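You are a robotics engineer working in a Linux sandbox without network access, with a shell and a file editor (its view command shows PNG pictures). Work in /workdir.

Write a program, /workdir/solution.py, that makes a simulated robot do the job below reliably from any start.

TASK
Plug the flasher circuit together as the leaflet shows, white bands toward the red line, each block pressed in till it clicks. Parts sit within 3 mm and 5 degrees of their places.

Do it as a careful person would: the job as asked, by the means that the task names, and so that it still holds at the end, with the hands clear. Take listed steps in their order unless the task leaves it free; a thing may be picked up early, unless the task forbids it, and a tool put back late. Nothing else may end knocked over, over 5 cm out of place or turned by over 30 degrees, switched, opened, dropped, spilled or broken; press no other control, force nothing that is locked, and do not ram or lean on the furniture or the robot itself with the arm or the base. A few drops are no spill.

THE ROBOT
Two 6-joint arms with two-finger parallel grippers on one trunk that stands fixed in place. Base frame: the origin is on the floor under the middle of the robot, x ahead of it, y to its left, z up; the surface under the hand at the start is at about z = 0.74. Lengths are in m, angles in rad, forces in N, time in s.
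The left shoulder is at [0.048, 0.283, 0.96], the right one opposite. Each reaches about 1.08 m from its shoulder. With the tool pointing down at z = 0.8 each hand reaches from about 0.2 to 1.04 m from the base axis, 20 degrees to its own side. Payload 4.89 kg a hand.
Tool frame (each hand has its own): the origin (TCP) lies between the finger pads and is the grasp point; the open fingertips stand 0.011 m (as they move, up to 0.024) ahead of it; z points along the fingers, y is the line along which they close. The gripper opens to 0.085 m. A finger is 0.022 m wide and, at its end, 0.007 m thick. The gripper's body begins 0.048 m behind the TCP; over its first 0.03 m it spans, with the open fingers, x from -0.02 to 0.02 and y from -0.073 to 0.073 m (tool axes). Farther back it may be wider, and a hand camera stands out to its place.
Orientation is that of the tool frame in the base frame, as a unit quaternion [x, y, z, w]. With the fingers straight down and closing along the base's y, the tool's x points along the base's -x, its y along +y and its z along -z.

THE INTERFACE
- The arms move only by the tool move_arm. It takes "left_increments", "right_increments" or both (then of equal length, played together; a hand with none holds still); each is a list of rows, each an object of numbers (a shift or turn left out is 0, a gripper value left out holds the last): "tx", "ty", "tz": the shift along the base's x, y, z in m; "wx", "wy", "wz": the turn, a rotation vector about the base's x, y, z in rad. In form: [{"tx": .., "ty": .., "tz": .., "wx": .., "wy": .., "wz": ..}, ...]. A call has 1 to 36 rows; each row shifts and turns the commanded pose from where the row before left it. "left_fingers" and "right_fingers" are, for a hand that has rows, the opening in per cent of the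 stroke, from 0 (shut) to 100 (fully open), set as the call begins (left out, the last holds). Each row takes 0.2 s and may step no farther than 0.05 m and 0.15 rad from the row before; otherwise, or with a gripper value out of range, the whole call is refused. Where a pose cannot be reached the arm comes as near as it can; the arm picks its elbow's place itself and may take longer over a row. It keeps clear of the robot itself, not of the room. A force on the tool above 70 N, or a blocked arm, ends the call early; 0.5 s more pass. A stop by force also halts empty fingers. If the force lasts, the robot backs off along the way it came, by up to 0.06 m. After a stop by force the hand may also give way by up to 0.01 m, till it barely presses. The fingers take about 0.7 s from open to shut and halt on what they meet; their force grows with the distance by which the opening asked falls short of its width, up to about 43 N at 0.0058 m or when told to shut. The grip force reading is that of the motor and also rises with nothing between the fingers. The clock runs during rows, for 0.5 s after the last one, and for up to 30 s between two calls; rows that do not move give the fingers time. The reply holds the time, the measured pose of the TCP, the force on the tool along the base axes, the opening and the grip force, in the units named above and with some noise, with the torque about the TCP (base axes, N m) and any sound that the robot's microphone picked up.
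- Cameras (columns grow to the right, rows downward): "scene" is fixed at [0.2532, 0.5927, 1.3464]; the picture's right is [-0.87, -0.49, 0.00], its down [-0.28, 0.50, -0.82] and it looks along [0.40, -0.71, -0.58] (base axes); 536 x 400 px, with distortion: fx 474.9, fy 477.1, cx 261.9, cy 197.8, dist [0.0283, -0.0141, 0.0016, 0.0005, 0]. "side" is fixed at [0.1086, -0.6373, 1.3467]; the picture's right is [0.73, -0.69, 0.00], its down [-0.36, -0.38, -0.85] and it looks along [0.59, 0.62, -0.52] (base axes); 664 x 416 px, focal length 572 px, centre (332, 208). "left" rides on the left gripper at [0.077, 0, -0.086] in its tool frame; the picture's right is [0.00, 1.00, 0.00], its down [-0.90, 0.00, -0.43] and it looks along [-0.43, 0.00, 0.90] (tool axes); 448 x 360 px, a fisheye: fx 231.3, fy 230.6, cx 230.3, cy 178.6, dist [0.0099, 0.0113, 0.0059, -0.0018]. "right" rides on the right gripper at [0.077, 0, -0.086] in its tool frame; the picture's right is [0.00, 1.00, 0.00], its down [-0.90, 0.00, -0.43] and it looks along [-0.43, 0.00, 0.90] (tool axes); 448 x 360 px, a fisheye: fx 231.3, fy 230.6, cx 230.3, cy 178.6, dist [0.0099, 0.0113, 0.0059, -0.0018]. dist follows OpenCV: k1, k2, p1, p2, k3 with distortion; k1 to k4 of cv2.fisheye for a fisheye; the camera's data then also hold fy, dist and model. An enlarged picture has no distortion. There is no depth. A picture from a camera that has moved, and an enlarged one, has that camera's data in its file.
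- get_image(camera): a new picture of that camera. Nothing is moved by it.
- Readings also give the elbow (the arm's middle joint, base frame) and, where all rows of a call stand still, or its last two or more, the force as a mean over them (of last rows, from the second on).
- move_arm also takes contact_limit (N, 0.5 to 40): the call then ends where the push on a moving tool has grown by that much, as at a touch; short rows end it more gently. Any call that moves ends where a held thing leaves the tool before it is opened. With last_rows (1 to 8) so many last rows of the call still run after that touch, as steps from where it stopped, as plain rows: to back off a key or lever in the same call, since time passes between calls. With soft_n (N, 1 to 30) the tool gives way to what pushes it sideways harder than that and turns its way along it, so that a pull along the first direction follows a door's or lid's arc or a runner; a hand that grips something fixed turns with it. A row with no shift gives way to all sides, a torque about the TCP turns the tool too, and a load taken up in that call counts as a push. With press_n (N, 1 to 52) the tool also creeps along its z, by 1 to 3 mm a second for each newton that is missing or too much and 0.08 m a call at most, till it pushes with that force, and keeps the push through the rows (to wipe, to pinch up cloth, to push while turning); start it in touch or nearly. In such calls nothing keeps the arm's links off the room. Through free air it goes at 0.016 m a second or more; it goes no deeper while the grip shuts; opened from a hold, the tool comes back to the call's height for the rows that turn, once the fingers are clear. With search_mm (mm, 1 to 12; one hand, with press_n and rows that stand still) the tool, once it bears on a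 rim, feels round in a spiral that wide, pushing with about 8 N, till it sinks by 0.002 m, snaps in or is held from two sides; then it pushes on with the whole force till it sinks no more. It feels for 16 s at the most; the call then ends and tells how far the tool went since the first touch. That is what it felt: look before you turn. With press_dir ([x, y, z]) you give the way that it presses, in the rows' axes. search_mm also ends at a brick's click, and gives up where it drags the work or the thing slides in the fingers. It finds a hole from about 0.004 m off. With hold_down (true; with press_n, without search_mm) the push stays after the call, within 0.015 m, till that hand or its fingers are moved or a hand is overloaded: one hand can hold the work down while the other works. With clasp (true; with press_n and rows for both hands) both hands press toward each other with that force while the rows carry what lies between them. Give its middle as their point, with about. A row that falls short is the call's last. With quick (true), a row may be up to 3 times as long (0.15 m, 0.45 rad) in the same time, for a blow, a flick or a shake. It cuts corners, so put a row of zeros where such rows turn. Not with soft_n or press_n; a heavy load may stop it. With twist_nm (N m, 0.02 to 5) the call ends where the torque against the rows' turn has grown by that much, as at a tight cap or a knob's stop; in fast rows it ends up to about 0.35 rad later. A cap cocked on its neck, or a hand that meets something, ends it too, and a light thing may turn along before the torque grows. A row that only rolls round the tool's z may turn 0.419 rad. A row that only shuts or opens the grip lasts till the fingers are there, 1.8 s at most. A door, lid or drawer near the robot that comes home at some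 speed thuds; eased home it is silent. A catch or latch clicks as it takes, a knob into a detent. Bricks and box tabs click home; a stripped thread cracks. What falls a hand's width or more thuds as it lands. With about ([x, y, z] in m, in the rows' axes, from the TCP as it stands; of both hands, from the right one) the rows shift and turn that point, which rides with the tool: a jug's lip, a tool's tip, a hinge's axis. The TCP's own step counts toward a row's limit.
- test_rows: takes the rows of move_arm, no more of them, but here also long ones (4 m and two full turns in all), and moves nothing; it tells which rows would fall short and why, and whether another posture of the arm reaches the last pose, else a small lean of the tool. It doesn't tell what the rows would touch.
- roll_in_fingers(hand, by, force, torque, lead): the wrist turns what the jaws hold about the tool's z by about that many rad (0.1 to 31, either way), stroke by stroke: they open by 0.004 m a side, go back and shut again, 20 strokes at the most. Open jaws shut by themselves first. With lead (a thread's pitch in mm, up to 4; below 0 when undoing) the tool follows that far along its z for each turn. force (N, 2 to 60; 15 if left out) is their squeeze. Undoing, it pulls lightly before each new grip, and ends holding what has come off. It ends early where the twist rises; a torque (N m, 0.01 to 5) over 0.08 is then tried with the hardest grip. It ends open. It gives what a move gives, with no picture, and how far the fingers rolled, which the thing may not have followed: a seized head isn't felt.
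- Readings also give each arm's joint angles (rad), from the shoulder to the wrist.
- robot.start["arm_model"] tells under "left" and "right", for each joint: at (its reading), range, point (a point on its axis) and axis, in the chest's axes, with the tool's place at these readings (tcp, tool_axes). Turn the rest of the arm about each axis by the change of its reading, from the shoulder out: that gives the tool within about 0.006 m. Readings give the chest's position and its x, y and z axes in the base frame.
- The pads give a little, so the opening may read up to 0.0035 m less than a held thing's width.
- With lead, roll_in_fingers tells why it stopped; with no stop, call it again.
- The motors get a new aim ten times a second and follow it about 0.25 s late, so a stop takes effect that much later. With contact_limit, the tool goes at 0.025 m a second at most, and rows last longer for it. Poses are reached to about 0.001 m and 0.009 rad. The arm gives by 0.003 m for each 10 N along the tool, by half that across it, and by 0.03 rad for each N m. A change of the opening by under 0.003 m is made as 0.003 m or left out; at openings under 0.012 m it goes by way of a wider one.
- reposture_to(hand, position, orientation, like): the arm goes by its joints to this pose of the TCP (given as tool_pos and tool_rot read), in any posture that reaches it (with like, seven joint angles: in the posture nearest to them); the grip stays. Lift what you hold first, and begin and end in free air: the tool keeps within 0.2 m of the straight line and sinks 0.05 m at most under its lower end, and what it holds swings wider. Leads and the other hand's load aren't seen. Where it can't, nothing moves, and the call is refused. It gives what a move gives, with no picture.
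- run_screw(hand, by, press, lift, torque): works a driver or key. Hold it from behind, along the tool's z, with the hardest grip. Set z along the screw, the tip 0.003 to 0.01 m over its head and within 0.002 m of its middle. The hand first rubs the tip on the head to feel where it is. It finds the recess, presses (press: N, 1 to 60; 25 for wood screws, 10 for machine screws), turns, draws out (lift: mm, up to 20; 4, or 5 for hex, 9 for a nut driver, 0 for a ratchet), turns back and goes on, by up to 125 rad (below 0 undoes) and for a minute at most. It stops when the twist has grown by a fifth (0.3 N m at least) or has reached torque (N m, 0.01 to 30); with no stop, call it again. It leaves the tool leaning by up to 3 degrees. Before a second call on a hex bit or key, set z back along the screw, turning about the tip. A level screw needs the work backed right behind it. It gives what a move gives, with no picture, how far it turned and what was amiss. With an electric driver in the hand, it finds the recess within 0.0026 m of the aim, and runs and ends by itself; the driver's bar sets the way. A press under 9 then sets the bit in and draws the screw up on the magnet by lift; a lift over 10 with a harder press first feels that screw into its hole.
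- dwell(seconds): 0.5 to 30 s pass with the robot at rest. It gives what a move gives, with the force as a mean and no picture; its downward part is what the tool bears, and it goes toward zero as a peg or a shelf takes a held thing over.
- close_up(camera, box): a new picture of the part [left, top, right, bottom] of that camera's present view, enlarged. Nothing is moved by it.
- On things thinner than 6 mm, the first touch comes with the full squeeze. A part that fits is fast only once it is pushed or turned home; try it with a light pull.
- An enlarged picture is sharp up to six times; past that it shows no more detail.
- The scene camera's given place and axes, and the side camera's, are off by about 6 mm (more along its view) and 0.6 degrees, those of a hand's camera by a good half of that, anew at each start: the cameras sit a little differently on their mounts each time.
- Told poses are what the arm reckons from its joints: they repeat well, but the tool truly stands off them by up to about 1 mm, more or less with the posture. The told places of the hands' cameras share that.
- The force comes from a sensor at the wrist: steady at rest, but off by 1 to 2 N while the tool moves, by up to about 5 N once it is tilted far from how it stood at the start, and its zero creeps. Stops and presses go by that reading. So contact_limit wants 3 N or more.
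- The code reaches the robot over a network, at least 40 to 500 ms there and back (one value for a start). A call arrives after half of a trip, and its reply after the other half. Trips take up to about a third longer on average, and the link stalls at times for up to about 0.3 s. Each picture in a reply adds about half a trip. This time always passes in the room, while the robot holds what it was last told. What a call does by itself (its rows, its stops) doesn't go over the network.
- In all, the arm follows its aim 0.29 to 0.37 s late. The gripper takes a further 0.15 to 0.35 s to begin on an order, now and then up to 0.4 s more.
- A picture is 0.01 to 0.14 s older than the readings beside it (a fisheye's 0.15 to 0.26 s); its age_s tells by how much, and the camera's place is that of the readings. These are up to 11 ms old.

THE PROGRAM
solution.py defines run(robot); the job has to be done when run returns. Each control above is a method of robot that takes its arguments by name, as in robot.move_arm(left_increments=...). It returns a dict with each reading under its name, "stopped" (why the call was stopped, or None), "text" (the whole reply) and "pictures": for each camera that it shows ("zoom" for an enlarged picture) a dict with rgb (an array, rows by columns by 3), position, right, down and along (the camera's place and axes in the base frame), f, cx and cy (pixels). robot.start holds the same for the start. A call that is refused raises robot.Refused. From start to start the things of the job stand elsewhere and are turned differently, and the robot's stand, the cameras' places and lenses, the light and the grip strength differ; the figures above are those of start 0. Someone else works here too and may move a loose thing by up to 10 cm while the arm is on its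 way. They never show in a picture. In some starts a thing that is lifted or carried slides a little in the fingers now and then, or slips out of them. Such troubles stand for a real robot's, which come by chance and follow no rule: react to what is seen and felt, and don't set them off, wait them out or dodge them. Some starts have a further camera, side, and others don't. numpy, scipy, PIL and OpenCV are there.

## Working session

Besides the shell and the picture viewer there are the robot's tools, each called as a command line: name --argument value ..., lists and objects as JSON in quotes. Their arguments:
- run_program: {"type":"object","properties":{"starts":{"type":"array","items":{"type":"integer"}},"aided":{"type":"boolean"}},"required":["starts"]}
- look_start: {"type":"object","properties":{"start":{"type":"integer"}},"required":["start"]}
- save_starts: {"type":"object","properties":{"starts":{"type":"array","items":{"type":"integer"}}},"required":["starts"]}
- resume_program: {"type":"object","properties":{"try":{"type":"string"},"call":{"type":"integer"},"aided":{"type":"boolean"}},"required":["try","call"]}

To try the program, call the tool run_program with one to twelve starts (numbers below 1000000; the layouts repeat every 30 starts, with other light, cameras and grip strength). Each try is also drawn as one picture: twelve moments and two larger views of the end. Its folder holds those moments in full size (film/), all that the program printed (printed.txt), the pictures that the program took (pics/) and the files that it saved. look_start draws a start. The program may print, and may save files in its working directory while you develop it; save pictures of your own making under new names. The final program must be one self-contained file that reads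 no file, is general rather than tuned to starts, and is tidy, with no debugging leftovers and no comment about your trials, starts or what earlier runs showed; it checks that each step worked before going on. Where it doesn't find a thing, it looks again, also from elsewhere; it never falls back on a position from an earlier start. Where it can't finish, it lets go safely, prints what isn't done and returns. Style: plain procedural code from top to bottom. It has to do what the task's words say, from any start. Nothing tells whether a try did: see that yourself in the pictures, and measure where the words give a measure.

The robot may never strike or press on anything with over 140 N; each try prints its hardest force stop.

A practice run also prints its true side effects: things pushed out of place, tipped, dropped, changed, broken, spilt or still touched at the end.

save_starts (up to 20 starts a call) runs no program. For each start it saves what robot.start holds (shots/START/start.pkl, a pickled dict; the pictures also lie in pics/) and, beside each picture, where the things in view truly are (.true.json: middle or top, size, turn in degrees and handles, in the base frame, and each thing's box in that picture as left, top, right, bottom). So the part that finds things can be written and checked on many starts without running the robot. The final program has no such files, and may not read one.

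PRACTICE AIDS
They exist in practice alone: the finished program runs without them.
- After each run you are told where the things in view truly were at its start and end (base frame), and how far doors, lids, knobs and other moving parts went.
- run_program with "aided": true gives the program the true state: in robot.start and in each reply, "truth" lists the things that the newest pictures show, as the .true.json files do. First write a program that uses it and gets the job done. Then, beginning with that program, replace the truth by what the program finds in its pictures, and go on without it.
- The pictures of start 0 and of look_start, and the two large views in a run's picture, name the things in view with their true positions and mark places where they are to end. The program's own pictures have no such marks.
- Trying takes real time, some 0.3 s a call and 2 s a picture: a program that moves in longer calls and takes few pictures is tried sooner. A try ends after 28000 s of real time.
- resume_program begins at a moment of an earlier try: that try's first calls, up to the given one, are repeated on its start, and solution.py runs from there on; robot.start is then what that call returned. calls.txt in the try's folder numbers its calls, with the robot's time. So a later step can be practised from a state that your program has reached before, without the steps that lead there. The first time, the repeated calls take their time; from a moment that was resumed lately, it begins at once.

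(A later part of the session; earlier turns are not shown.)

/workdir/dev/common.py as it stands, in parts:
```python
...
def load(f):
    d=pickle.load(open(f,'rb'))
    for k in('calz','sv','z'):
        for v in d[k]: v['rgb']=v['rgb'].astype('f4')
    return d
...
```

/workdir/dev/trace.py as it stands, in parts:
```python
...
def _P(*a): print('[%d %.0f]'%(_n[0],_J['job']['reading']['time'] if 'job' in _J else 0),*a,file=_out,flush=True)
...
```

```bash
cd /workdir && sed -n 900,1290p solution.py
```

```text
@functools.cache
def holder_pattern(yaw, step):
    """Weights that take the mean over a holder's top less the mean over a strip round it."""
    steps = spread(-0.114, 0.114, step)
    gaps = box_distance((flat_pose(0, 0, 0, yaw), HOLDER_SIZE / 2), grid(steps, steps, [0])).reshape(len(steps), -1)
    top, strip = gaps < 0, (gaps > 0) & (gaps < 14 * MM)
    return np.float32(top / top.sum() - strip / strip.sum())


def track_holders(job, view):
    """Notes the place of a wooden holder that the view shows whole."""
    eye, step, guesses = view["pose"][:3, 3], 3 * MM, []
    origin = flat_pose(eye[0] - 0.3, eye[1] - 0.3, job["table"] + HOLDER_SIZE[2], 0)
    wood, valid = plan_view(view, colour_map(job, view, COLOURS["wood"]), origin, (200, 200), step)
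    for yaw in np.radians(np.arange(0, 180, 3)):
        _, score, _, (column, row) = cv2.minMaxLoc(cv2.filter2D(wood * valid, -1, holder_pattern(yaw, step)))
        guesses.append((score, row * step, column * step, 0, yaw))
    score, *place = max(guesses)
    top = refine_holder(view, origin @ flat_pose(*place)) if score > 0.6 else None
    if top is not None:
        job["holders"] = [other for other in job["holders"] if apart(other, top) > 0.12] + [top]


def table_map(job, views, origin, ahead, aside):
    """The table's mean log colours in the views, in rows ahead of the pose origin; nan where none shows it."""
    points = to_base(origin, grid(ahead, aside, [0])).reshape(len(ahead), len(aside), 3)
    total, seen_by = np.zeros((2, *points.shape))
    for view in views:
        seen = in_sight(view, points, supports(job)[:1])[..., None]
        total += seen * np.log(sample(view["rgb"], project(view, points)) + 6)
        seen_by += seen
    return total / np.where(seen_by > 0, seen_by, np.nan)


def find_leaflet(job, views):
    """Notes the leaflet as a box, from the edge that its foot makes with the green table behind the panel."""
    step, best = 4 * MM, 0.12
    ahead, aside, count = spread(0.1, 0.3, 2 * MM), spread(-0.4, 0.4, step), round(CARD_WIDTH / step)
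    for yaw in np.radians(np.arange(-21, 22, 1.5)):
        origin = flat_pose(*job["panel"][:2, 3], job["table"], yaw)
        green = table_map(job, views, origin, ahead, aside) @ [-1, 1, 0]
        sums = np.nancumsum(np.clip((green[:-4] - green[4:]) / 0.2, 0, 1) - 0.25, 1)
        _, score, _, (column, row) = cv2.minMaxLoc((sums[:, count:] - sums[:, :-count]) / count)
        if score > best:
            middle = ahead[row + 2], aside[column] + (CARD_WIDTH + step) / 2, 0
            foot = origin @ pose_of(middle, turn((0, CARD_LEAN, 0)))
            half = np.array([0.1, CARD_WIDTH, CARD_HEIGHT]) / 2
            best, job["furniture"]["leaflet"] = score, (foot @ pose_of(half * [1, 0, 1]), half + 5 * MM)


def find_sill(job, views):
    """Notes the table's front and a box for the sill: the top is lighter than the floor and greener than the wall."""
    origin, ahead = flat_pose(*job["panel"][:2, 3], job["table"], 0), spread(-0.36, 0.52, 4 * MM)
    colours, depth = table_map(job, views, origin, ahead, spread(-0.35, 0.35, 0.01)), round(TABLE_DEPTH / (4 * MM))
    steps = colours[2:] - colours[:-2]
    edges = sum(np.nansum(np.clip(edge, 0, 0.2) ** 2, 1) for edge in (steps[:-depth, :, 1], steps[depth:] @ [1, -1, 0]))
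    job["front"], half = origin[0, 3] + ahead[edges.argmax() + 1], np.array([0.2, 1.0, 0.4])
    corner = job["front"] + TABLE_DEPTH - SILL_OVERHANG, origin[1, 3], job["table"] + 0.045
    job["furniture"]["sill"] = pose_of(corner + half * [1, 0, 1]), half + 5 * MM


def colour_peaks(job, view, colour, radius):
    """Strengths and places of the lone patches of a colour and radius that lie in plain sight under the camera."""
    eye, step = view["pose"][:3, 3], 2 * MM
    origin = flat_pose(eye[0] - 0.25, eye[1] - 0.25, job["table"] + 0.015, 0)
    paint, valid = plan_view(view, colour_map(job, view, colour), origin, (250, 250), step)
    patch, around = (cv2.GaussianBlur(paint * valid, (0, 0), blur / step) for blur in (radius, 28 * MM))
    cells = np.argwhere((patch > 0.3) & (patch > 2.2 * around) & (patch == cv2.dilate(patch, np.ones((13, 13)))))
    peaks = [(patch[tuple(cell)], to_base(origin, np.r_[cell * step, 0])) for cell in cells]
    return [(strength, spot) for strength, spot in peaks if spot[0] > job["front"] and unit(eye - spot)[2] > 0.8
            and in_sight(view, spot + grid([-0.02, 0.02], [-0.02, 0.02], [0])).all()]


def colour_spots(job, view):
    """Kinds and places of the patches that may be blocks, the clearest first; pale ones too for an elusive kind."""
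    spots = []
    for kind in KINDS:
        radius, rank = (2 * MM, 1) if kind == "lamp" else (7 * MM, 2)
        clear = colour_peaks(job, view, COLOURS[kind], radius)
        pale = colour_peaks(job, view, PALE_COLOURS[kind], radius) if kind == job["elusive"] else []
        spots += [(rank + strength, kind, spot) for strength, spot in clear]
        spots += [(strength, kind, spot) for strength, spot in pale
                  if all(np.linalg.norm(other - spot) > 0.012 for _, other in clear)
                  and all(outline_distance(holder, spot) > 0 for holder in supports(job)[1:])]
    return [(kind, spot) for _, kind, spot in sorted(spots, key=lambda entry: -entry[0])]


def explained(job, view, kind, spot):
    """Whether a patch of colour belongs to a known block or to one of the panel's posts."""
    eye, owners = view["pose"][:3, 3], (kind, "capacitor") if kind == "lamp" else (kind,)
    boxes = post_boxes(job) + boxes_round(block for block in known_blocks(job) if block["kind"] in owners)
    return any(hidden_by((pose, half + 2 * MM), eye, spot + 0.1 * (spot - eye)) for pose, half in boxes)


def resting_poses(job, kind, view, spot):
    """The poses in which a block may rest so that the view shows its colour at the spot."""
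    eye, anchor = view["pose"][:3, 3], colour_anchor(kind)
    gaps = {job["table"] + 2 * box[1][2]: gap for box in supports(job) if (gap := outline_distance(box, spot)) < 0.02}
    levels = set(gaps) | ({job["table"]} if min(gaps.values(), default=0) > -0.01 else set())
    stances = [(np.eye(3), HALF_HEIGHT + PIN_LENGTH)]
    for angle in (np.pi / 2, -np.pi / 2) if kind in BANDED else (np.pi / 2,):
        stances += [(turn((-angle, 0, 0)), HALF_WIDTH), (turn((0, angle, 0)), HALF_LENGTH[kind])]
    rests = [(axes, level + height) for level in levels for axes, height in stances]
    rests += [(np.eye(3), level + HALF_HEIGHT) for level in levels if level > job["table"]]
    poses = []
    for (axes, height), yaw in itertools.product(rests, np.radians(np.arange(0, 360, 5))):
        offset = turn(UP * yaw) @ axes @ anchor
        seen_at = eye + (spot - eye) * (height + offset[2] - eye[2]) / (spot[2] - eye[2])
        poses.append(pose_of(seen_at - offset, turn(UP * yaw) @ axes))
    return poses


def resting_sigma(pose):
    """How far a resting block may be off a guess: little in height and lean."""
    upward = np.abs(pose[2, :3]) > 0.7
    return np.r_[np.where(upward, 1.0 * MM, 5 * MM), np.where(upward, 0.1, 0.01)]


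def fit_resting(job, kind, views, spot, covers=()):
    """The best fit of a block that rests flat and shows its colour at the spot."""
    reach = 5 * MM if kind == "lamp" else 15 * MM
    shifts = grid(spread(-reach, reach, 1.25 * MM), spread(-reach, reach, 1.25 * MM), [0])
    return best_fit(job, kind, views, resting_poses(job, kind, views[0], spot), shifts, resting_sigma, covers)


def note_block(job, kind, fit, former=None):
    """Notes a fitted block and returns it; None if it is unsure, of another colour or one that is plugged in."""
    pose, view = fit["pose"], next(itertools.compress(fit["views"], fit["sure"]), None)
    if view is None or any(apart(pose, job["panel"] @ seat) < 12 * MM for _, seat in job["plugged"].values()):
        return None
    if (former is None or apart(pose, former) > 5 * MM) and not has_colour(job, kind, pose, view):
        return None
    block = {"kind": kind, "pose": pose, "view": view}
    job["blocks"] = [other for other in job["blocks"] if apart(other["pose"], pose) > 16 * MM] + [block]
    return block


def scan(job, hand):
    """Notes the holders, any new blocks and any doubtful spots under the hand's camera; returns the view."""
    view, misses = wide_view(job, hand), dict.fromkeys(KINDS, 0)
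    track_holders(job, view)
    for kind, spot in colour_spots(job, view):
        if misses[kind] >= (4 if kind == job["elusive"] else 2) or explained(job, view, kind, spot):
            continue
        if note_block(job, kind, fit_resting(job, kind, [close_view(job, hand, spot, 0.05)], spot)) is None:
            misses[kind] += 1
            older = [other for other in job["doubts"][kind] if np.linalg.norm(other - spot) > 0.025]
            job["doubts"][kind] = [spot] + older
    return view


def survey(job, yaw, aheads, asides):
    """Scans the table round the panel with both hands."""
    views = []
    for hand in HANDS:
        park(job, OTHER[hand])
        for row, aside in enumerate(asides):
            for ahead in aheads[::-1] if row % 2 else aheads:
                pose = tool_pose(job["panel"][:3, 3] + (ahead, SIDE[hand] * aside, 0.165), yaw)
                if solve_joints(job, hand, pose) is not None and not move(job, hand, pose):
                    views.append(scan(job, hand))
    find_leaflet(job, views)
    find_sill(job, views)
    job["blocks"] = [block for block in job["blocks"] if block["pose"][0, 3] > job["front"]]


def hover(job, hand, point, yaw=0.0):
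    """Brings the hand over the point, as low as the furniture allows; returns whether it got there."""
    for height, back in ((0.16, 0), (0.19, 0.02), (0.22, 0.04), (0.25, 0.06)):
        pose = tool_pose((point[0] - back, point[1], job["table"] + height), yaw)
        gap = furniture_gap(job, to_base(pose, hand_points(STROKE)))
        if gap > 5 * MM and solve_joints(job, hand, pose) is not None:
            return travel(job, hand, pose)
    return False


def two_views(job, hand, spot):
    """Close views of the spot from two sides, the one from where the hand ends first."""
    park(job, OTHER[hand])
    return [close_view(job, hand, spot, 0.05) for yaw in (1.2 * SIDE[hand], 0) if hover(job, hand, spot, yaw)][::-1]


def examine(job, kind, views, spot):
    """The best fit of a block at the spot: one that rests flat, unless one that leans is clearly better."""
    covers = [box for box in obstacles(job) if box_distance(box, spot) < 0.045]
    flat = fit_resting(job, kind, views, spot, covers)
    if len(views) < 2 or all(flat["sure"]) and (flat["share"] > 0.55 or flat["score"] > 110):
        return flat
    free = fit_any_pose(job, kind, views, spot, covers)
    found = all(free["sure"]) and has_colour(job, kind, free["pose"], views[0])
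    spot = to_base(free["pose"], colour_anchor(kind)) if found else spot
    flat = max(flat, fit_resting(job, kind, views[::-1], spot, covers), key=lambda fit: fit["score"])
    alike = apart(flat["pose"], free["pose"]) < 5 * MM and abs(flat["pose"][2, :3] @ free["pose"][2, :3]) > 0.98
    return free if found and free["score"] > flat["score"] + 10 and not (alike and any(flat["sure"])) else flat


def inspect(job, block):
    """Looks afresh at a block and round it; returns the block as it now lies, or None if it is not there."""
    forget(job, block)
    kind, spot = block["kind"], to_base(block["pose"], colour_anchor(block["kind"]))
    hand = nearer_hand(spot)
    views = two_views(job, hand, spot)
    if not views:
        return None
    found = note_block(job, kind, examine(job, kind, views, spot), block["pose"])
    scan(job, hand)
    return found


def settle_doubt(job, kind, spot):
    """Examines a spot of colour at which no flat block was made out, and notes the block if there is one."""
    hand = nearer_hand(spot)
    views = two_views(job, hand, spot)
    view = wide_view(job, hand)
    spots = [other for name, other in colour_spots(job, view)
             if name == kind and np.linalg.norm(other - spot) < 0.03 and not explained(job, view, kind, other)]
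    if views and spots:
        note_block(job, kind, examine(job, kind, views, spots[0]))


def find_blocks(job, kind, count):
    """Looks at doubtful spots and over the table, from ever new places, till so many loose blocks are known."""
    for way in (None, *SURVEYS):
        if way and len(loose(job, kind)) < count:
            survey(job, *way)
            job["elusive"] = kind
        while job["doubts"][kind] and len(loose(job, kind)) < count:
            spot = job["doubts"][kind].pop(0)
            if spot[0] > job["front"] and furniture_gap(job, spot[None]) > 0:
                settle_doubt(job, kind, spot)
    job["elusive"] = None


# ---------------------------------------------------------------- planning

@functools.cache
def holds(style):
    """The poses in the tool's frame of a block that is held in that style."""
    closing, approach, depth = STYLES[style]
    return [pose_of((0, 0, depth), axes) for axes in Rotation.create_group("O").as_matrix().round()
            if axes[1, closing] and axes[2, approach] and axes[2, 2] < 1]


def odd_holds(pose, swings=(0,), depths=(18.5 * MM,)):
    """Holds from above across the length or width of a block, however it lies."""
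    found = []
    for y, swing, depth in itertools.product((*pose[:3, :2].T, *-pose[:3, :2].T), swings, depths):
        if abs(y[2]) < 0.7:
            x = unit(np.cross(UP, y))
            axes = np.c_[x, y, np.cross(x, y)] @ turn((0, swing, 0))
            found.append(pose_of((0, 0, depth), axes.T @ pose[:3, :3]))
    return found


def grip_size(kind, hold):
    return 2 * body_half(kind)[np.abs(hold[1, :3]).argmax()]


def tool_for(pose, hold):
    """Where the tool is when it has that hold of a block at the pose."""
    return pose @ np.linalg.inv(hold)


def room(job, points, boxes):
    """How far the points stay from the boxes and the furniture, up to 2 cm; nothing if they touch the table."""
    gaps, low = [0.02, furniture_gap(job, points)], points[points[:, 2] < job["table"] + 0.08]
    if len(low) > 0:
        middle = low.mean(0)
        reach = np.linalg.norm(low - middle, axis=1).max() + 0.02
        gaps += [box_distance(box, low).min() for box in boxes if box_distance(box, middle) < reach]
    return min(gaps) if points[:, 2].min() > job["table"] + MM else 0.0


def reachable(job, hand, pose, distance):
    """Whether the hand can be at the pose and at that distance back from it."""
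    return all(solve_joints(job, hand, backed(pose, back)) is not None for back in (0, distance))


def effort(hand, pose):
    """Less for a tool that is upright, on its own side, and has its camera away from the leaflet."""
    return -SIDE[hand] * pose[1, 3] + 0.05 * pose[0, 0] + (1 + pose[2, 2])


def setbacks(job, block):
    """The tool's poses at which something went amiss with a block at this place."""
    return [pose for pose in job["setbacks"] if apart(pose, block["pose"]) < 0.038]


def repeats(job, block, pose):
    return sum(angle_between(pose, tried) < 0.6 for tried in setbacks(job, block))


def grasps(job, block):
    """The ways in which a hand can close on the block where it lies, the best first."""
    kind, boxes, found = block["kind"], obstacles(job, block), []
    choices = [(style, hold, 0) for style in STYLES for hold in holds(style)]
    if abs(block["pose"][2, 1]) < 0.98 or setbacks(job, block):
        odd = odd_holds(block["pose"], (0, -0.4, 0.4), (18.5 * MM, 23 * MM, 27 * MM))
        choices += [("odd", hold, 1 + 50 * hold[2, 3]) for hold in odd]
    for (style, hold, extra), offset, slack in itertools.product(choices, (0, -3 * MM, 3 * MM), (12 * MM, 7 * MM)):
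        hold = shifted(hold, (offset, 0, 0))
        pose, opening = tool_for(block["pose"], hold), grip_size(kind, hold) + slack
        if pose[2, 2] > -0.7 or offset and style == "top":
            continue
        gap = room(job, to_base(pose, hand_points(opening)), boxes)
        cost = extra + repeats(job, block, pose) + 10 * (abs(offset) - slack) - 80 * min(gap, 3.5 * MM)
        found += [dict(kind=kind, hand=hand, style=style, hold=hold, opening=opening, cost=cost + effort(hand, pose))
                  for hand in HANDS if gap > CLEARANCE and reachable(job, hand, pose, 0.1)]
    return sorted(found, key=lambda grasp: grasp["cost"])


def choose_seat(job, hand, kind, hold, sockets):
    """The cost, socket and seat in the panel's frame that suit a held block best, or None."""
    options = []
    for socket, flip in itertools.product(sockets, (0,) if kind in BANDED else (0, np.pi)):
        seat = socket_seat(socket) @ flat_pose(0, 0, 0, flip)
        pose = tool_for(job["panel"] @ seat, hold)
        if reachable(job, hand, pose, 0.05):
            options.append((effort(hand, pose), socket, seat))
    return min(options, key=lambda option: option[0], default=None)


def meeting_pose(job, giver, hold, yaw):
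    """A block's pose over the panel, with its top toward the taker and both hands leaning by 45 degrees."""
    top, along = (turn(UP * yaw) @ unit(np.array([0, -SIDE[giver], rise])) for rise in (1.0, -1.0))
    y = along * np.sign(hold[2, 1])
    return pose_of(job["panel"][:3, 3] + UP * 0.08, np.c_[np.cross(y, top), y, top])


def meetings(job, giver, given_holds, taken_holds):
    """The cost, the block's pose and the two holds for each way in which the hands can meet at a block."""
    found = []
    for yaw, given, taken in itertools.product((0, 0.4, -0.4), given_holds, taken_holds):
        meeting = meeting_pose(job, giver, given, yaw)
        giving, taking = tool_for(meeting, given), tool_for(meeting, taken)
        if reachable(job, giver, giving, 0.06) and reachable(job, OTHER[giver], taking, 0.1):
            found.append((abs(yaw) + 0.02 * taking[0, 0], meeting, given, taken))
    return sorted(found, key=lambda option: option[0])


def choose_meeting(job, giver, kind, hold, sockets):
    """The cost, the block's pose and the taker's hold for a hand-over that leads to a socket, or None."""
    options = [(cost + seat[0], meeting, taken)
               for cost, meeting, _, taken in meetings(job, giver, [hold], holds("top"))
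               if (seat := choose_seat(job, OTHER[giver], kind, taken, sockets))]
    return min(options, key=lambda option: option[0], default=None)


def choose_grasp(job, block, sockets):
    """The best grasp from which the block can go on into a socket, else one to lay it elsewhere, or None."""
    options = grasps(job, block)
    for grasp in options:
        onward = {"top": choose_seat, "ends": choose_meeting}.get(grasp["style"])
        if onward is None or onward(job, grasp["hand"], block["kind"], grasp["hold"], sockets):
            return grasp
    return options[0] if options else None


def choose_rest(job, load):
    """The tool's pose for setting a held block down on the panel's bare part so that it ends on its side."""
    hand, kind, hold = load["hand"], load["kind"], load["hold"]
    boxes, options = obstacles(job)[1:], []
    for x, yaw, side in itertools.product((0, -0.035, 0.035), np.arange(8) * np.pi / 4, (hold[:3, 1], -hold[:3, 1])):
        needed = np.arccos(np.clip(side[2], -1, 1))
        pose = tool_pose((0, 0, 0), yaw) @ pose_of(axes=turn(unit(np.cross(side, UP)) * min(needed, 0.8)))
        body = box_points(block_boxes(kind, pose @ hold), 4 * MM)
        points = np.r_[body, to_base(pose, hand_points(grip_size(kind, hold) + 10 * MM))]
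        offset = to_base(job["panel"], np.array([x, -0.068, 0])) - np.r_[body[:, :2].mean(0), points[:, 2].min()]
        pose, fall = shifted(pose, offset), body[:, 2].min() - points[:, 2].min()
        if reachable(job, hand, pose, 0.06):
            cost = effort(hand, pose) + 5 * abs(x) + needed + 50 * fall
            options.append((cost - 80 * min(room(job, points + offset, boxes), 0.012), pose))
    return min(options, key=lambda option: option[0], default=(0, None))[1]


def choose_press(job, hand, block):
    """The pose for setting the shut fingers on a block, leaning them where they need the room, or None."""
    pose, boxes, options = block["pose"], obstacles(job, block), []
    points = box_points(boxes_round([block]), 2 * MM)
    top = np.r_[points[points[:, 2] > points[:, 2].max() - 2 * MM, :2].mean(0), points[:, 2].max()]
    along = pose[:3, np.argmax(body_half(block["kind"]) * (np.abs(pose[2, :3]) < 0.7))]
    for yaw, lean in itertools.product(np.arctan2(along[1], along[0]) + np.arange(8) * np.pi / 4, (0, 0.2, 0.4, 0.55)):
        tip = FINGER[0, 0] * (lean > 0), 0, FINGERTIP
        press = tool_pose(top, yaw) @ pose_of(axes=turn((0, -lean, 0))) @ pose_of(np.negative(tip))
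        gap = min(room(job, to_base(backed(press, back), hand_points(0.0)), boxes) for back in (0, 0.05))
        if gap > 0 and reachable(job, hand, press, 0.05):
            options.append((repeats(job, block, press) + effort(hand, press) + lean / 2 - 80 * min(gap, 6 * MM), press))
    return min(options, key=lambda option: option[0], default=(0, None))[1]
```

```bash
cd /workdir && sed -n 1290,1652p solution.py
```

```text
def grasp_room(job, hand, block, shift, boxes):
    """The most room that the hand has, within its reach, for grasping the block after the shift."""
    options = []
    for hold in odd_holds(block["pose"]):
        pose = shifted(tool_for(block["pose"], hold), shift)
        options.append((room(job, to_base(pose, hand_points(grip_size(block["kind"], hold) + 12 * MM)), boxes), pose))
    gap, pose = max(options, key=lambda option: option[0], default=(0.0, None))
    return gap if gap > 0 and reachable(job, hand, shifted(pose, (0.01, 0, 0)), 0.1) else 0.0


def choose_drag(job, hand, block, press, shortest):
    """A short, free shift of a block under the pressing fingers that gives room for a grasp or round it, or None."""
    pose, boxes, options = block["pose"], obstacles(job, block), []
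    body = box_points(boxes_round([block]), 3 * MM)
    moving = np.r_[body[body[:, 2] > body[:, 2].min() + 6 * MM], to_base(press, hand_points(0.0))]
    least, front = min(room(job, moving, boxes) - 0.5 * MM, MM), min(pose[0, 3], job["front"] + 0.035)
    along_panel = yaw_of(job["panel"]) + np.arange(4) * np.pi / 2
    for yaw in np.r_[yaw_and_tilt(press)[0] + np.arange(24) * np.pi / 12, along_panel]:
        for distance in spread(6 * MM, 0.12, 4 * MM):
            shift = turn(UP * yaw)[:, 0] * distance
            clear = room(job, moving + shift, boxes)
            if pose[0, 3] + shift[0] < front or clear <= least:
                break
            if distance >= shortest:
                gap = grasp_room(job, hand, block, shift, boxes)
                worth = min(gap, 9 * MM) if gap > 0 else 0.2 * clear - 0.02
                options.append((0.06 * distance + 0.02 * shift[0] - worth, shift))
                if gap > 9 * MM:
                    break
    return min(options, key=lambda option: option[0], default=(0, None))[1]


# ---------------------------------------------------------------- handling

def holding(job, load):
    return -4 * MM < width(job, load["hand"]) - grip_size(load["kind"], load["hold"]) < 2 * MM


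def held_pose(job, load):
    return tool(job, load["hand"]) @ load["hold"]


def twins(kind, pose):
    """The pose and those half turns of it that leave a block's body as it is and not upside down."""
    axes = np.eye(3)[:3 if kind in BANDED else 1]
    poses = [pose @ pose_of(axes=turn(np.pi * axis)) for axis in axes]
    return [pose] + [twin for twin in poses if twin[2, 2] > -0.7]


def fit_held(job, load, view, holder, covers):
    """Fits a held block to a view, given the pose of the tool that holds it."""
    kind, hold, own = load["kind"], load["hold"], view["hand"] == load["hand"]

    def fit(turns, shifts, sigma):
        flips = (0, np.pi) if kind in BANDED else (0,)
        poses = [holder @ pose_of(hold[:3, 3] * [1, 0, 1], axes @ turn(UP * flip)) for axes in turns for flip in flips]
        return best_fit(job, kind, [view], poses, shifts, lambda _: sigma, covers)

    if own and load["style"] == "top":
        # Seen end on, the block shows only its place between the pads and how far it has slid out.
        shifts = grid([0], [0], spread(-8 * MM, 16 * MM, 0.4 * MM)) @ holder[:3, :3].T
        return fit([hold[:3, :3]], shifts, np.r_[0.2 * MM, 0.5 * MM, 3 * MM, np.full(3, 0.003)])
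    square = min(holds(load["style"]), key=lambda other: angle_between(other, hold))[:3, :3]
    shifts = image_shifts(view, holder @ hold, 12 * MM)
    sigma = np.r_[np.full(3, 3 * MM), np.where(np.abs(square[1]) > 0.7, 0.1, 0.003)]
    swung = fit([turn((0, swing, 0)) @ square for swing in spread(-0.6, 0.6, 0.06)], shifts, sigma)
    # The holder's own camera tells a swing between the pads poorly, so there it has to be plain.
    steady = fit([hold[:3, :3]], shifts, sigma) if own else swung
    return steady if steady["sure"][0] and steady["score"] > swung["score"] - 14 else swung


def measure_held(job, load, viewer):
    """Measures with the viewer's camera how a block sits in the hand; returns whether it was seen there."""
    hand, hold = load["hand"], load["hold"]
    if not holding(job, load):
        return False
    view, holder = close_view(job, viewer, held_pose(job, load)[:3, 3], 0.035), tool(job, hand)
    if viewer == hand:
        holder, view["fingers"] = view["tool"], []
    fit = fit_held(job, load, view, holder, finger_boxes(holder, grip_size(load["kind"], hold) + 2 * MM))
    measured = np.linalg.inv(holder) @ fit["pose"]
    if fit["sure"][0]:
        load["hold"] = measured
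    unchanged = apart(measured, hold) < 1.5 * MM and angle_between(measured, hold) < 0.05
    return fit["sure"][0] or unchanged and fit["share"] > 0.35


def close_on(job, load, goal):
    """Goes gently to the goal and shuts the fingers; returns whether they hold the block, else backs out."""
    hand, start, opening = load["hand"], tool(job, load["hand"]), width(job, load["hand"])
    if not move(job, hand, goal, contact_limit=5.0) or apart(goal, tool(job, hand)) < 2 * MM:
        set_fingers(job, hand, 0)
        if holding(job, load):
            return True
        set_fingers(job, hand, max(opening, width(job, hand) + 6 * MM))
    move(job, hand, start)
    return False


def pick_up(job, block, load):
    """Measures the block from close by, closes on it and lifts it; returns whether the fingers got it."""
    hand, kind, hold = load["hand"], load["kind"], load["hold"]
    park(job, OTHER[hand])
    set_fingers(job, hand, load["opening"])
    above = backed(tool_for(block["pose"], hold), 0.045)
    if not travel(job, hand, above):
        return False
    view = close_view(job, hand, block["pose"][:3, 3], 0.035)
    views = [view, block["view"]] if block["view"]["hand"] == hand else [view]
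    pose = fit_block(job, kind, views, twins(kind, block["pose"]), image_shifts(view, block["pose"], 4 * MM),
                     lambda guess: resting_sigma(guess) * 3)
    if pose is None or angle_between(pose, block["pose"]) > 0.25:
        return False
    goal = tool_for(pose, hold)
    if goal[2, 2] < -np.cos(0.05):
        goal = tool_pose(goal[:3, 3], yaw_and_tilt(goal)[0])
    if not close_on(job, load, goal):
        return False
    forget(job, block)
    move(job, hand, backed(goal, 0.02), contact_limit=30.0)
    move(job, hand, above)
    return True


def hand_over(job, load, sockets):
    """Passes a block that is held by its ends to the other hand; returns whether that hand has it."""
    giver, taker, kind = load["hand"], OTHER[load["hand"]], load["kind"]
    settled = False
    for _ in range(4):
        hold, choice = load["hold"], choose_meeting(job, giver, kind, load["hold"], sockets)
        if choice is None or not travel(job, giver, tool_for(choice[1], hold)):
            return False
        if settled:
            break
        if not measure_held(job, load, giver):
            return False
        settled = angle_between(hold, load["hold"]) < 0.15
    taken = {"kind": kind, "hand": taker, "style": "top", "hold": choice[2]}
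    goal, expected, pose = tool_for(choice[1], taken["hold"]), held_pose(job, load), None
    set_fingers(job, taker, 0.03)
    if travel(job, taker, backed(goal, 0.1)) and not move(job, taker, backed(goal, 0.05)) and holding(job, load):
        view, sigma = close_view(job, taker, expected[:3, 3], 0.035), np.r_[np.full(3, 1.5 * MM), np.full(3, 0.01)]
        pose = fit_block(job, kind, [view], [expected], image_shifts(view, expected, 6 * MM), lambda _: sigma,
                         finger_boxes(tool(job, giver), width(job, giver)))
    if pose is None or not close_on(job, taken, tool_for(pose, taken["hold"])):
        move(job, taker, backed(tool(job, taker), 0.06))
        park(job, taker)
        return False
    set_fingers(job, giver, grip_size(kind, load["hold"]) + 14 * MM)
    move(job, giver, backed(tool(job, giver), 0.06))
    load.update(taken)
    measure_held(job, load, giver)
    park(job, giver)
    return True


def show(job, load):
    """Holds a block, gripped from the top, broadside to the other hand's camera to measure its swing."""
    hand, viewer = load["hand"], OTHER[load["hand"]]
    for _, meeting, facing, _ in meetings(job, viewer, holds("ends"), [load["hold"]])[:1]:
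        showing, viewing = tool_for(meeting, load["hold"]), backed(tool_for(meeting, facing), 0.06)
        if holding(job, load) and travel(job, hand, showing) and travel(job, viewer, viewing):
            measure_held(job, load, viewer)
    park(job, viewer)


def sight_panel(job, hand, covers=()):
    """Brings the panel's pose up to date from where the hand is; returns whether it was there."""
    view = wide_view(job, hand)
    covers = [*covers, *boxes_round(known_blocks(job))]
    pose, agreeing, _ = refine_panel(view, job["panel"], covers=covers)
    there = agreeing > max(40, 0.55 * in_sight(view, to_base(pose, panel_probes()[0]), covers).sum())
    if there:
        job["panel"] = flat_pose(*pose[:3, 3], yaw_of(pose))
    return there


def line_up(job, load, seat):
    """Brings the pins just over their holes; returns whether the camera shows them there."""
    hand, kind = load["hand"], load["kind"]
    for tolerance in np.linspace(0.5, 1.5, 6) * MM:
        goal = tool_for(shifted(job["panel"] @ seat, UP * (PIN_LENGTH + 4 * MM)), load["hold"])
        near = apart(goal, tool(job, hand)) < 0.03 and angle_between(goal, tool(job, hand)) < 0.3
        if near:
            move(job, hand, goal)
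        elif not travel(job, hand, shifted(goal, UP * 0.02)):
            return False
        if not measure_held(job, load, hand):
            return False
        if not sight_panel(job, hand, block_boxes(kind, held_pose(job, load))):
            find_panel(job, [hand])
            continue
        error = np.linalg.inv(job["panel"] @ seat) @ held_pose(job, load)
        tips = to_base(error, np.array([0, 0, -HALF_HEIGHT - PIN_LENGTH]))
        if near and np.linalg.norm(tips[:2]) < tolerance and np.linalg.norm(rotvec(error)) < 0.03:
            return True
    return False


def press_home(job, load, seat):
    """Slides the pins in, feeling for the holes if they meet a rim, and presses; returns whether it clicked."""
    hand, home = load["hand"], tool_for(job["panel"] @ seat, load["hold"])
    move(job, hand, shifted(home, UP * 2 * MM), contact_limit=8.0)
    for push, may_feel in ((22.0, True), (30.0, False), (38.0, False)):
        on_rim = tool(job, hand)[2, 3] - home[2, 3] > 7 * MM
        if job["reading"].get("heard") or not holding(job, load) or on_rim and not may_feel:
            break
        play(job, hand, still(8), press_n=push, press_dir=[0.0, 0.0, -1.0], **({"search_mm": 4.0} if on_rim else {}))
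    return "snap" in str(job["reading"].get("heard"))


def let_go(job, load):
    set_fingers(job, load["hand"], grip_size(load["kind"], load["hold"]) + 10 * MM)
    move(job, load["hand"], backed(tool(job, load["hand"]), 0.05))


def is_seated(job, hand, kind, seat):
    """Whether the hand's camera shows, from one of three sides, such a block in the seat, the right way round."""
    home, start = job["panel"] @ seat, tool(job, hand)
    covers = boxes_round(known_blocks(job))
    for yaw in (0, 0.8, -0.8):
        travel(job, hand, tool_pose(start[:3, 3], yaw_and_tilt(start)[0] + yaw))
        view = close_view(job, hand, home[:3, 3], 0.035)
        pose = fit_block(job, kind, [view], twins(kind, home), image_shifts(view, home, 4 * MM), resting_sigma, covers)
        if pose is not None and apart(pose, home) < 3 * MM and angle_between(home, pose) < np.radians(5):
            return True
    return False


def note_plugged(job, hand, kind, name, seat):
    """Checks a block that has clicked and notes it as plugged in, unless it is seen lying beside its socket."""
    seated = is_seated(job, hand, kind, seat)
    job["plugged"][name] = kind, seat
    if not seated:
        scan(job, hand)
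        if any(apart(block["pose"], job["panel"] @ seat) < 0.06 for block in loose(job, kind)):
            del job["plugged"][name]
        else:
            print(f"{name} clicked home, but the camera could not confirm its place.")
    return name in job["plugged"]


def plug_in(job, load, sockets):
    """Presses the held block into one of the sockets and lets go; returns whether it is home."""
    hand, kind = load["hand"], load["kind"]
    for attempt in range(3):
        if attempt > 0:
            show(job, load)
        choice = choose_seat(job, hand, kind, load["hold"], sockets)
        if choice is None or not holding(job, load):
            return False
        _, socket, seat = choice
        if line_up(job, load, seat):
            above = tool(job, hand)
            if press_home(job, load, seat):
                let_go(job, load)
                return note_plugged(job, hand, kind, socket[0], seat)
            move(job, hand, above, contact_limit=30.0)
    return False


def put_down(job, load):
    """Lays the held block on the panel's bare part, from where it can be taken anew."""
    hand, rest = load["hand"], choose_rest(job, load)
    if rest is not None and travel(job, hand, shifted(rest, UP * 0.02)):
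        move(job, hand, shifted(rest, -UP * 3 * MM), contact_limit=3.0)
    let_go(job, load)


def drag_clear(job, block, shortest):
    """Slides a block to where there is room to grasp it, with the shut fingertips on it; returns whether it did."""
    hand, slid = nearer_hand(block["pose"][:3, 3]), False
    press = choose_press(job, hand, block)
    shift = None if press is None or in_holes(job, block) else choose_drag(job, hand, block, press, shortest)
    if shift is None:
        return False
    park(job, OTHER[hand])
    set_fingers(job, hand, 0)
    if travel(job, hand, shifted(press, UP * 0.015)):
        move(job, hand, shifted(press, -UP * 4 * MM), contact_limit=3.0)
        slid = apart(press, tool(job, hand)) < 3 * MM
    if slid:
        poses = [shifted(press, s * shift) for s in spread(0, 1, 3 * MM / np.linalg.norm(shift))]
        play(job, hand, still(2) + rows_along(poses) + still(1), press_n=5.0, press_dir=[0.0, 0.0, -1.0])
        block["pose"] = shifted(block["pose"], (tool(job, hand) - press)[:3, 3] * [1, 1, 0])
    else:
        job["setbacks"].append(press)
    move(job, hand, backed(tool(job, hand), 0.04))
    hover(job, hand, block["pose"][:3, 3])
    set_fingers(job, hand, 0.045)
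    return slid


# ---------------------------------------------------------------- the job

def fetch(job, block, sockets):
    """Picks the block up, or slides it to a better place for the next try; returns the load or None."""
    load, stubborn = choose_grasp(job, block, sockets), len(setbacks(job, block)) >= 2
    if (load is None or stubborn) and drag_clear(job, block, 0.0 if load is None else 0.04):
        return None
    if load is not None and pick_up(job, block, load):
        return load
    job["setbacks"].append(block["pose"] if load is None else tool_for(block["pose"], load["hold"]))
    return None


def deliver(job, load, sockets):
    """Brings a held block into one of the sockets; failing that, empties the hand and looks where the block is."""
    if load["style"] == "top":
        show(job, load)
    for _ in range(2):
        if load["style"] == "ends" and holding(job, load):
            hand_over(job, load, sockets)
    if load["style"] == "top" and plug_in(job, load, sockets):
        return
    if holding(job, load):
        put_down(job, load)
    hovering = hover(job, load["hand"], tool(job, load["hand"])[:3, 3])
    set_fingers(job, load["hand"], 0.045)
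    if hovering:
        scan(job, load["hand"])


def empty(job, sockets):
    return [socket for socket in sockets if socket[0] not in job["plugged"]]


def fill(job, kind, sockets):
    """Plugs blocks of one kind into their sockets; returns whether all are filled."""
    for _ in range(24):
        free = empty(job, sockets)
        find_blocks(job, kind, len(free))
        if not free or not loose(job, kind):
            break
        block = inspect(job, min(loose(job, kind), key=lambda block: len(setbacks(job, block)) - block["pose"][2, 3]))
        load = None if block is None else fetch(job, block, free)
        if load is not None:
            deliver(job, load, free)
    return not empty(job, sockets)


def get_bearings(job):
    """Finds the panel and calibrates both hand cameras on it; returns whether that worked in one of three tries."""
    for hands in (HANDS, HANDS[::-1], HANDS):
        if find_panel(job, hands) and all(calibrate(job, hand) for hand in HANDS):
            return True
    return False


def run(robot):
    job = start_job(robot)
    if not get_bearings(job):
        print("Nothing is plugged in: the panel was not found.")
        return
    for kind, sockets in LEAFLET:
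        if not fill(job, kind, sockets):
            break
    for hand in HANDS:
        park(job, hand)
    missing = [socket[0] for _, sockets in LEAFLET for socket in empty(job, sockets)]
    print("Not plugged in: " + ", ".join(missing) if missing else "All blocks are plugged in.")
```

```bash
cd /workdir && head -8 src/20_calib.py; echo ......; tail -22 src/10_base.py; echo ......; cat dev/build.sh; cat dev/trace.py; echo ......; cat dev/drop.py; echo ....; ls runs/019_start90; head -20 runs/019_start90/calls.txt; cat dev/sum.sh
```

```text
def start_job(robot):
    """The state of the job: the robot, its cameras, and all that becomes known about the table."""
    start = robot.start
    job = {"robot": robot, "reading": start, "arm_model": start["arm_model"], "roll_sign": {},
           "chest": pose_of(start["chest position"], np.array(start["chest axes"]).T),
           "calibration": {}, "lens": {}, "white": {},
           "table": NOMINAL_TABLE, "front": 0.0, "furniture": {}, "holders": [],
           "panel": flat_pose(0.65, 0, NOMINAL_TABLE + PANEL_SIZE[2], 0), "blocks": [], "plugged": {},
......


def search_panel(view, height):
    """Looks for the panel's print anywhere on the table; returns its pose or None."""
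    step, half = 2 * MM, 75
    origin = flat_pose(0.25, -0.5, height, 0)
    shade, valid = plan_view(view, np.log(view["rgb"][..., 1] + 12), origin, (800, 1000), step / 2)
    ridges = np.minimum(cv2.morphologyEx(shade, cv2.MORPH_BLACKHAT, np.ones((7, 7))), 0.3) * valid
    ridges = cv2.resize(ridges, None, fx=0.5, fy=0.5, interpolation=cv2.INTER_AREA)
    ridges = cv2.GaussianBlur(ridges, (0, 0), 1.0) - cv2.GaussianBlur(ridges, (0, 0), 4.0)
    guesses = []
    for yaw in np.radians(np.arange(0, 360, 3)):
        pattern = np.zeros((2 * half + 1, 2 * half + 1), np.float32)
        for trace in TRACES:
            ends = trace.reshape(2, 2) @ turn(UP * yaw)[:2, :2].T / step + half
            cv2.line(pattern, *(tuple(map(int, end[::-1] * 16)) for end in ends), 1.0, 1, cv2.LINE_8, 4)
        _, score, _, (column, row) = cv2.minMaxLoc(cv2.matchTemplate(ridges, pattern, cv2.TM_CCORR))
        guesses.append((score / pattern.sum(), yaw, (row + half) * step, (column + half) * step))
    fits = [refine_panel(view, origin @ flat_pose(x, y, 0, yaw + flip))
            for _, yaw, x, y in sorted(guesses)[-4:] for flip in (0, np.pi)]
    pose, agreeing, _ = max(fits, key=lambda fit: fit[1])
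    return pose if agreeing > 110 else None
......
#!/bin/bash
cd /workdir; python3 - "$@" <<'P'
import glob,sys
parts=[open(f).read().strip('\n') for f in sorted(glob.glob('src/[0-9]*.py'))+sys.argv[1:]]
open('solution.py','w').write('\n\n\n'.join(parts)+'\n')
P
python3 -c "import ast;ast.parse(open('/workdir/solution.py').read())"
import pickle, time
_log={'fits':[], 'panels':[]}; _n=[0]; _J={}; _T={}
def _r(a,k=1,s=1e3): return np.round(np.asarray(a,float)*s,k).tolist()
def _pk(v): return dict(v,rgb=v['rgb'].astype('u1'))
def _wrap(name,post):
    f=globals()[name]
    def g(*a,**k):
        r=f(*a,**k); post(r,*a,**k); return r
    globals()[name]=g
_out=open('trace.txt','w')
def _P(*a): print('[%d %.0f]'%(_n[0],_J['job']['reading']['time'] if 'job' in _J else 0),*a,file=_out,flush=True)
class _Robot:
    def __init__(s,r): s._r=r; s.start=r.start; s.Refused=r.Refused
    def __getattr__(s,n):
        f=getattr(s._r,n)
        def g(*a,**k):
            _n[0]+=1; t0=time.time(); r=f(*a,**k); _T[n]=_T.get(n,0)+time.time()-t0
            if n=='move_arm' and (r.get('stopped') or r.get('heard') or 'press_n' in k):
                h='left' if 'left_increments' in k else 'right'
                _P('  move',h,{x:y for x,y in k.items() if 'incr' not in x},r[h+'_tool_pos'],r[h+'_wrist_force'],r[h+'_gripper_width'],'heard',r.get('heard'),str(r.get('stopped'))[:110])
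            return r
        return g
STATS,LAST,_cands=[],[],[]
_judge=judge_block
def judge_block(kind,pose,view,features,covers):
    r=_judge(kind,pose,view,features,covers); m=match_block(kind,pose,view,covers,0.8*MM); st=[0]
    if m is not None:
        hits=np.sum(m['weights']*np.exp(-(line_errors(m,pose)/(0.4*MM))**2)); v,so=(np.ravel(p) for p in read_features(kind,pose,view,features,covers))
        c=v[so==(RED if kind=='lamp' else PAINT)]
        st=[r[0],hits,hits/EDGE_WEIGHTS[m['sorts']].sum(),c.mean() if len(c) else -1,v[so==PIN].mean() if (so==PIN).any() else -1]
    if _cands and _cands[-1][1] is pose: _cands[-1][0]+=r[0]
    else: _cands.append([r[0],pose,st])
    return r
def _fit(r,job,kind,views,poses,shifts,sigma,covers=()):
    r0=r; r=r0['pose'] if r0['sure'][0] else None
    import inspect as _i
    _cands.sort(key=lambda c:-c[0]); STATS[:]=_cands[0][2]; LAST[:]=[_cands[0][1],[c[0] for c in _cands]]; _cands.clear()
    st=_i.stack(); who=st[3].function if st[2].function!='fit_any_pose' else 'free'
    who={'scan':'identify','fit_held':'measure_held'}.get(who,who)
    _log['fits'].append(dict(n=_n[0],who=who,kind=kind,views=[_pk(v) for v in views[:2 if who in('examine','free') else 1]],pose=LAST[0],ok=r is not None,guess=poses[len(poses)//2] if len(poses)>4 else poses[0],covers=covers))
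    x=''
    if who in('pick_up','hand_over','is_seated'):
        d=np.linalg.inv(poses[0])@LAST[0]; x='d %s %s'%(_r(d[:3,3]),_r(rotvec(d),1,57.3))
    if who=='measure_held':
        hh=st[3].frame.f_locals['holder']; d=np.linalg.inv(hh)@LAST[0]; R=d[:3,:3]@d[:3,:3].round().T; x='hold %s %s'%(_r(d[:3,3]),_r(rotvec(R),1,57.3) if abs(np.linalg.det(R)-1)<.01 else d[:3,:3].round(2).tolist())
    if who in('identify','examine','free'): x='%s up %s'%(_r(LAST[0][:3,3],0),_r(LAST[0][2,:3],2,1))
    if who in('examine','free'): x+=' sh %.2f %s'%(r0['share'],[int(s) for s in r0['sure']])
    _P(' fit#%d'%(len(_log['fits'])-1),who,kind,views[0]['hand'],'ok' if r is not None else 'NO',_r(STATS,2,1),_r(LAST[1][:2],0,1),x)
_wrap('best_fit',_fit)
_wrap('settle_doubt',lambda r,job,k,s:_P('DOUBT',k,_r(s,0),len(loose(job,k))))
_wrap('has_colour',lambda r,*a:r or _P('  COLOUR False',a[1]))
_wrap('play',lambda r,*a,**k:r and 'refused' in r and _P('  REFUSED',r))
_wrap('start_job',lambda r,*a:_J.update(job=r))
_wrap('calibrate',lambda r,job,h:_P('calibrate',h,r,_r(job['panel'][:3,3]),_r(yaw_of(job['panel']),2,57.3)))
_wrap('find_panel',lambda r,job,*a:_P('find_panel',r,_r(job['panel'][:3,3])))
_wrap('survey',lambda r,job,*a:_P('survey',sorted(b['kind'] for b in job['blocks']),len(job['holders']),len(job['blocks']),round(job['front'],3),(_L:=job['furniture'].get('leaflet')) and (_r(to_base(_L[0],(5e-3-_L[1])*[1,0,1]),0).__str__().strip('[]'),_r(yaw_of(_L[0]),0,57.3))))
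_wrap('choose_grasp',lambda r,*a:_P('GRASP',r and (r['kind'],r['hand'],r['style'],_r(r['hold'][:3,3]),_r(r['opening']))))
_wrap('choose_drag',lambda r,*a:_P('DRAG',r is not None and _r(r),_r(a[3][2,:3],2,1)))
_wrap('sight_panel',lambda r,job,*a:_P(' panel',r,round(_J.get('agree',0)),_J.get('vis'),_r(job['panel'][:3,3]),_r(yaw_of(job['panel']),2,57.3)))
_wrap('refine_panel',lambda r,view,*a,**k:_J.update(agree=r[1],vis=in_sight(view,to_base(r[0],panel_probes()[0]),k.get('covers',())).sum()))
for _f in('pick_up','hand_over','line_up','put_down','close_on'):
    _wrap(_f,lambda r,job,*a,_f=_f:(_f in('put_down',) or not r) and _P(_f.upper(),r,[job['reading'][h+'_gripper_width'] for h in HANDS],[job['reading'][h+'_wrist_force'] for h in HANDS]))
_wrap('press_home',lambda r,job,load,seat:_P('PRESS',r,_r(held_pose(job,load)[:3,3]-(job['panel']@seat)[:3,3])))
_wrap('plug_in',lambda r,job,*a:_P('PLUG',r,list(job['plugged'])))
_wrap('move',lambda r,job,h,g,**k:r and 'furniture is' in r and _P('  FURNITURE',h,_r(g[:3,3])))
_wrap('travel',lambda r,job,h,g:r or _P('  TRAVEL False',h,_r(g[:3,3]),_r(tool(job,h)[:3,3])))
_wrap('inspect',lambda r,job,b:r is None and _P('INSPECT None',b['kind'],_r(b['pose'][:3,3])))
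_run=run
def run(robot):
    t=time.time()
    try: _run(_Robot(robot))
    finally:
        _log['job']={k:v for k,v in _J['job'].items() if k not in('robot','blocks')}
        pickle.dump(_log,open('log.pkl','wb')); print('real',round(time.time()-t),'cpu',round(time.process_time()),'calls',_n[0],{k:round(v) for k,v in _T.items()})
......

import random
_dropped={}
_deliver=deliver
def deliver(job, load, sockets):
    key=(load['kind'],len(sockets))
    if key not in _dropped:
        _dropped[key]=1
        rng=random.Random(str(key)+str(job['robot'].start['left_tool_pos']))
        hand=load['hand']; p=tool(job,hand); a=p[:3,3].copy(); c=job['panel'][:3,3]
        way=[a+s*(c-a) for s in np.linspace(0,1,200)]
        mode=rng.choice(['any','edge','edge','block'])
        t=rng.choice(way)
        if mode=='edge':
            box=rng.choice(supports(job)[:1]+[b for b in supports(job)[1:] if (b[0][1,3]-c[1])*SIDE[hand]>0])
            pts=[q for q in box_points([(box[0],np.r_[box[1][:2]+0.01,1e-4])],0.002) if abs(outline_distance(box,q))<0.01 and q[0]<c[0]+0.07 and (q[1]-c[1])*SIDE[hand]>-0.05 and q[0]>job['front']+0.12]
            if pts: t=rng.choice(pts)
        if mode=='block':
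            bs=[b for b in known_blocks(job) if (b['pose'][1,3]-c[1])*SIDE[hand]>-0.05 and job['front']+0.12<b['pose'][0,3]<c[0]+0.07]
            if bs: t=rng.choice(bs)['pose'][:3,3]+[rng.uniform(-.015,.015),rng.uniform(-.015,.015),0]
        travel(job,hand,pose_of((t[0],t[1],job['table']+rng.uniform(0.10,0.13)),p[:3,:3]))
        set_fingers(job,hand,grip_size(load['kind'],load['hold'])+0.01); set_fingers(job,hand,0)
        _P('DROPPED',mode,load['kind'],_r(t,0))
    _deliver(job,load,sockets)
_fill=fill
def fill(job,kind,sockets):
    r=_fill(job,kind,sockets)
    if not r: _P('FILL False',kind)
    return True
....
calls.txt
film
film.png
log.pkl
pics
printed.txt
solution.py
trace.txt
1 0.1 s get_image
2 0.5 s get_image
3 3.1 s move_arm
4 4.6 s move_arm
5 6.9 s move_arm
6 7.1 s get_image
7 10.3 s move_arm
8 10.6 s close_up
9 12.6 s move_arm
10 12.8 s close_up
11 16.6 s move_arm
12 16.9 s close_up
13 20.9 s move_arm
14 21.1 s close_up
15 24.9 s move_arm
16 25.2 s close_up
17 27.8 s move_arm
18 28.0 s close_up
19 35.7 s move_arm
20 40.2 s move_arm
#!/bin/bash
# unusual events of runs
for d in "$@"; do echo "== $d"; grep -v "identify\|panel True\|fit#.* ok \|PLUG True\|calibrate.*True\|find_panel True\|GRASP (.*'ends', \[0.0, 0.0, 18.5\], \(44\|50\).0\|GRASP (.*'top', \[0.0, 0.0, 17.5\], 30.0\|'press_n': 22.0, 'press_dir': \[0.0, 0.0, -1.0\]}.*snap\|PRESS True" $d/trace.txt | sed -e "s/'press_dir': \[0.0, 0.0, -1.0\]//" -e "s/\(survey\) .*\]/\1/" | cut -c1-${W:-150}; done
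```

```bash
cd /workdir && python - <<'E'
p='src/20_calib.py'
s=open(p).read()
if not s.startswith('# ---'):
    open(p,'w').write('# ---------------------------------------------------------------- calibration\n\n'+s)
E
cat > dev/fail.py <<'E'
_failed=set()
_plug=plug_in
def plug_in(job, load, sockets):
    key=(load['kind'],len(sockets))
    if key not in _failed and len(sockets)==1:
        _failed.add(key)
        _P('FORCED FAIL',key)
        return False
    return _plug(job,load,sockets)
E
cat dev/trace.py dev/fail.py > v/tf.py; dev/build.sh v/tf.py
```

```text
(no output)
```

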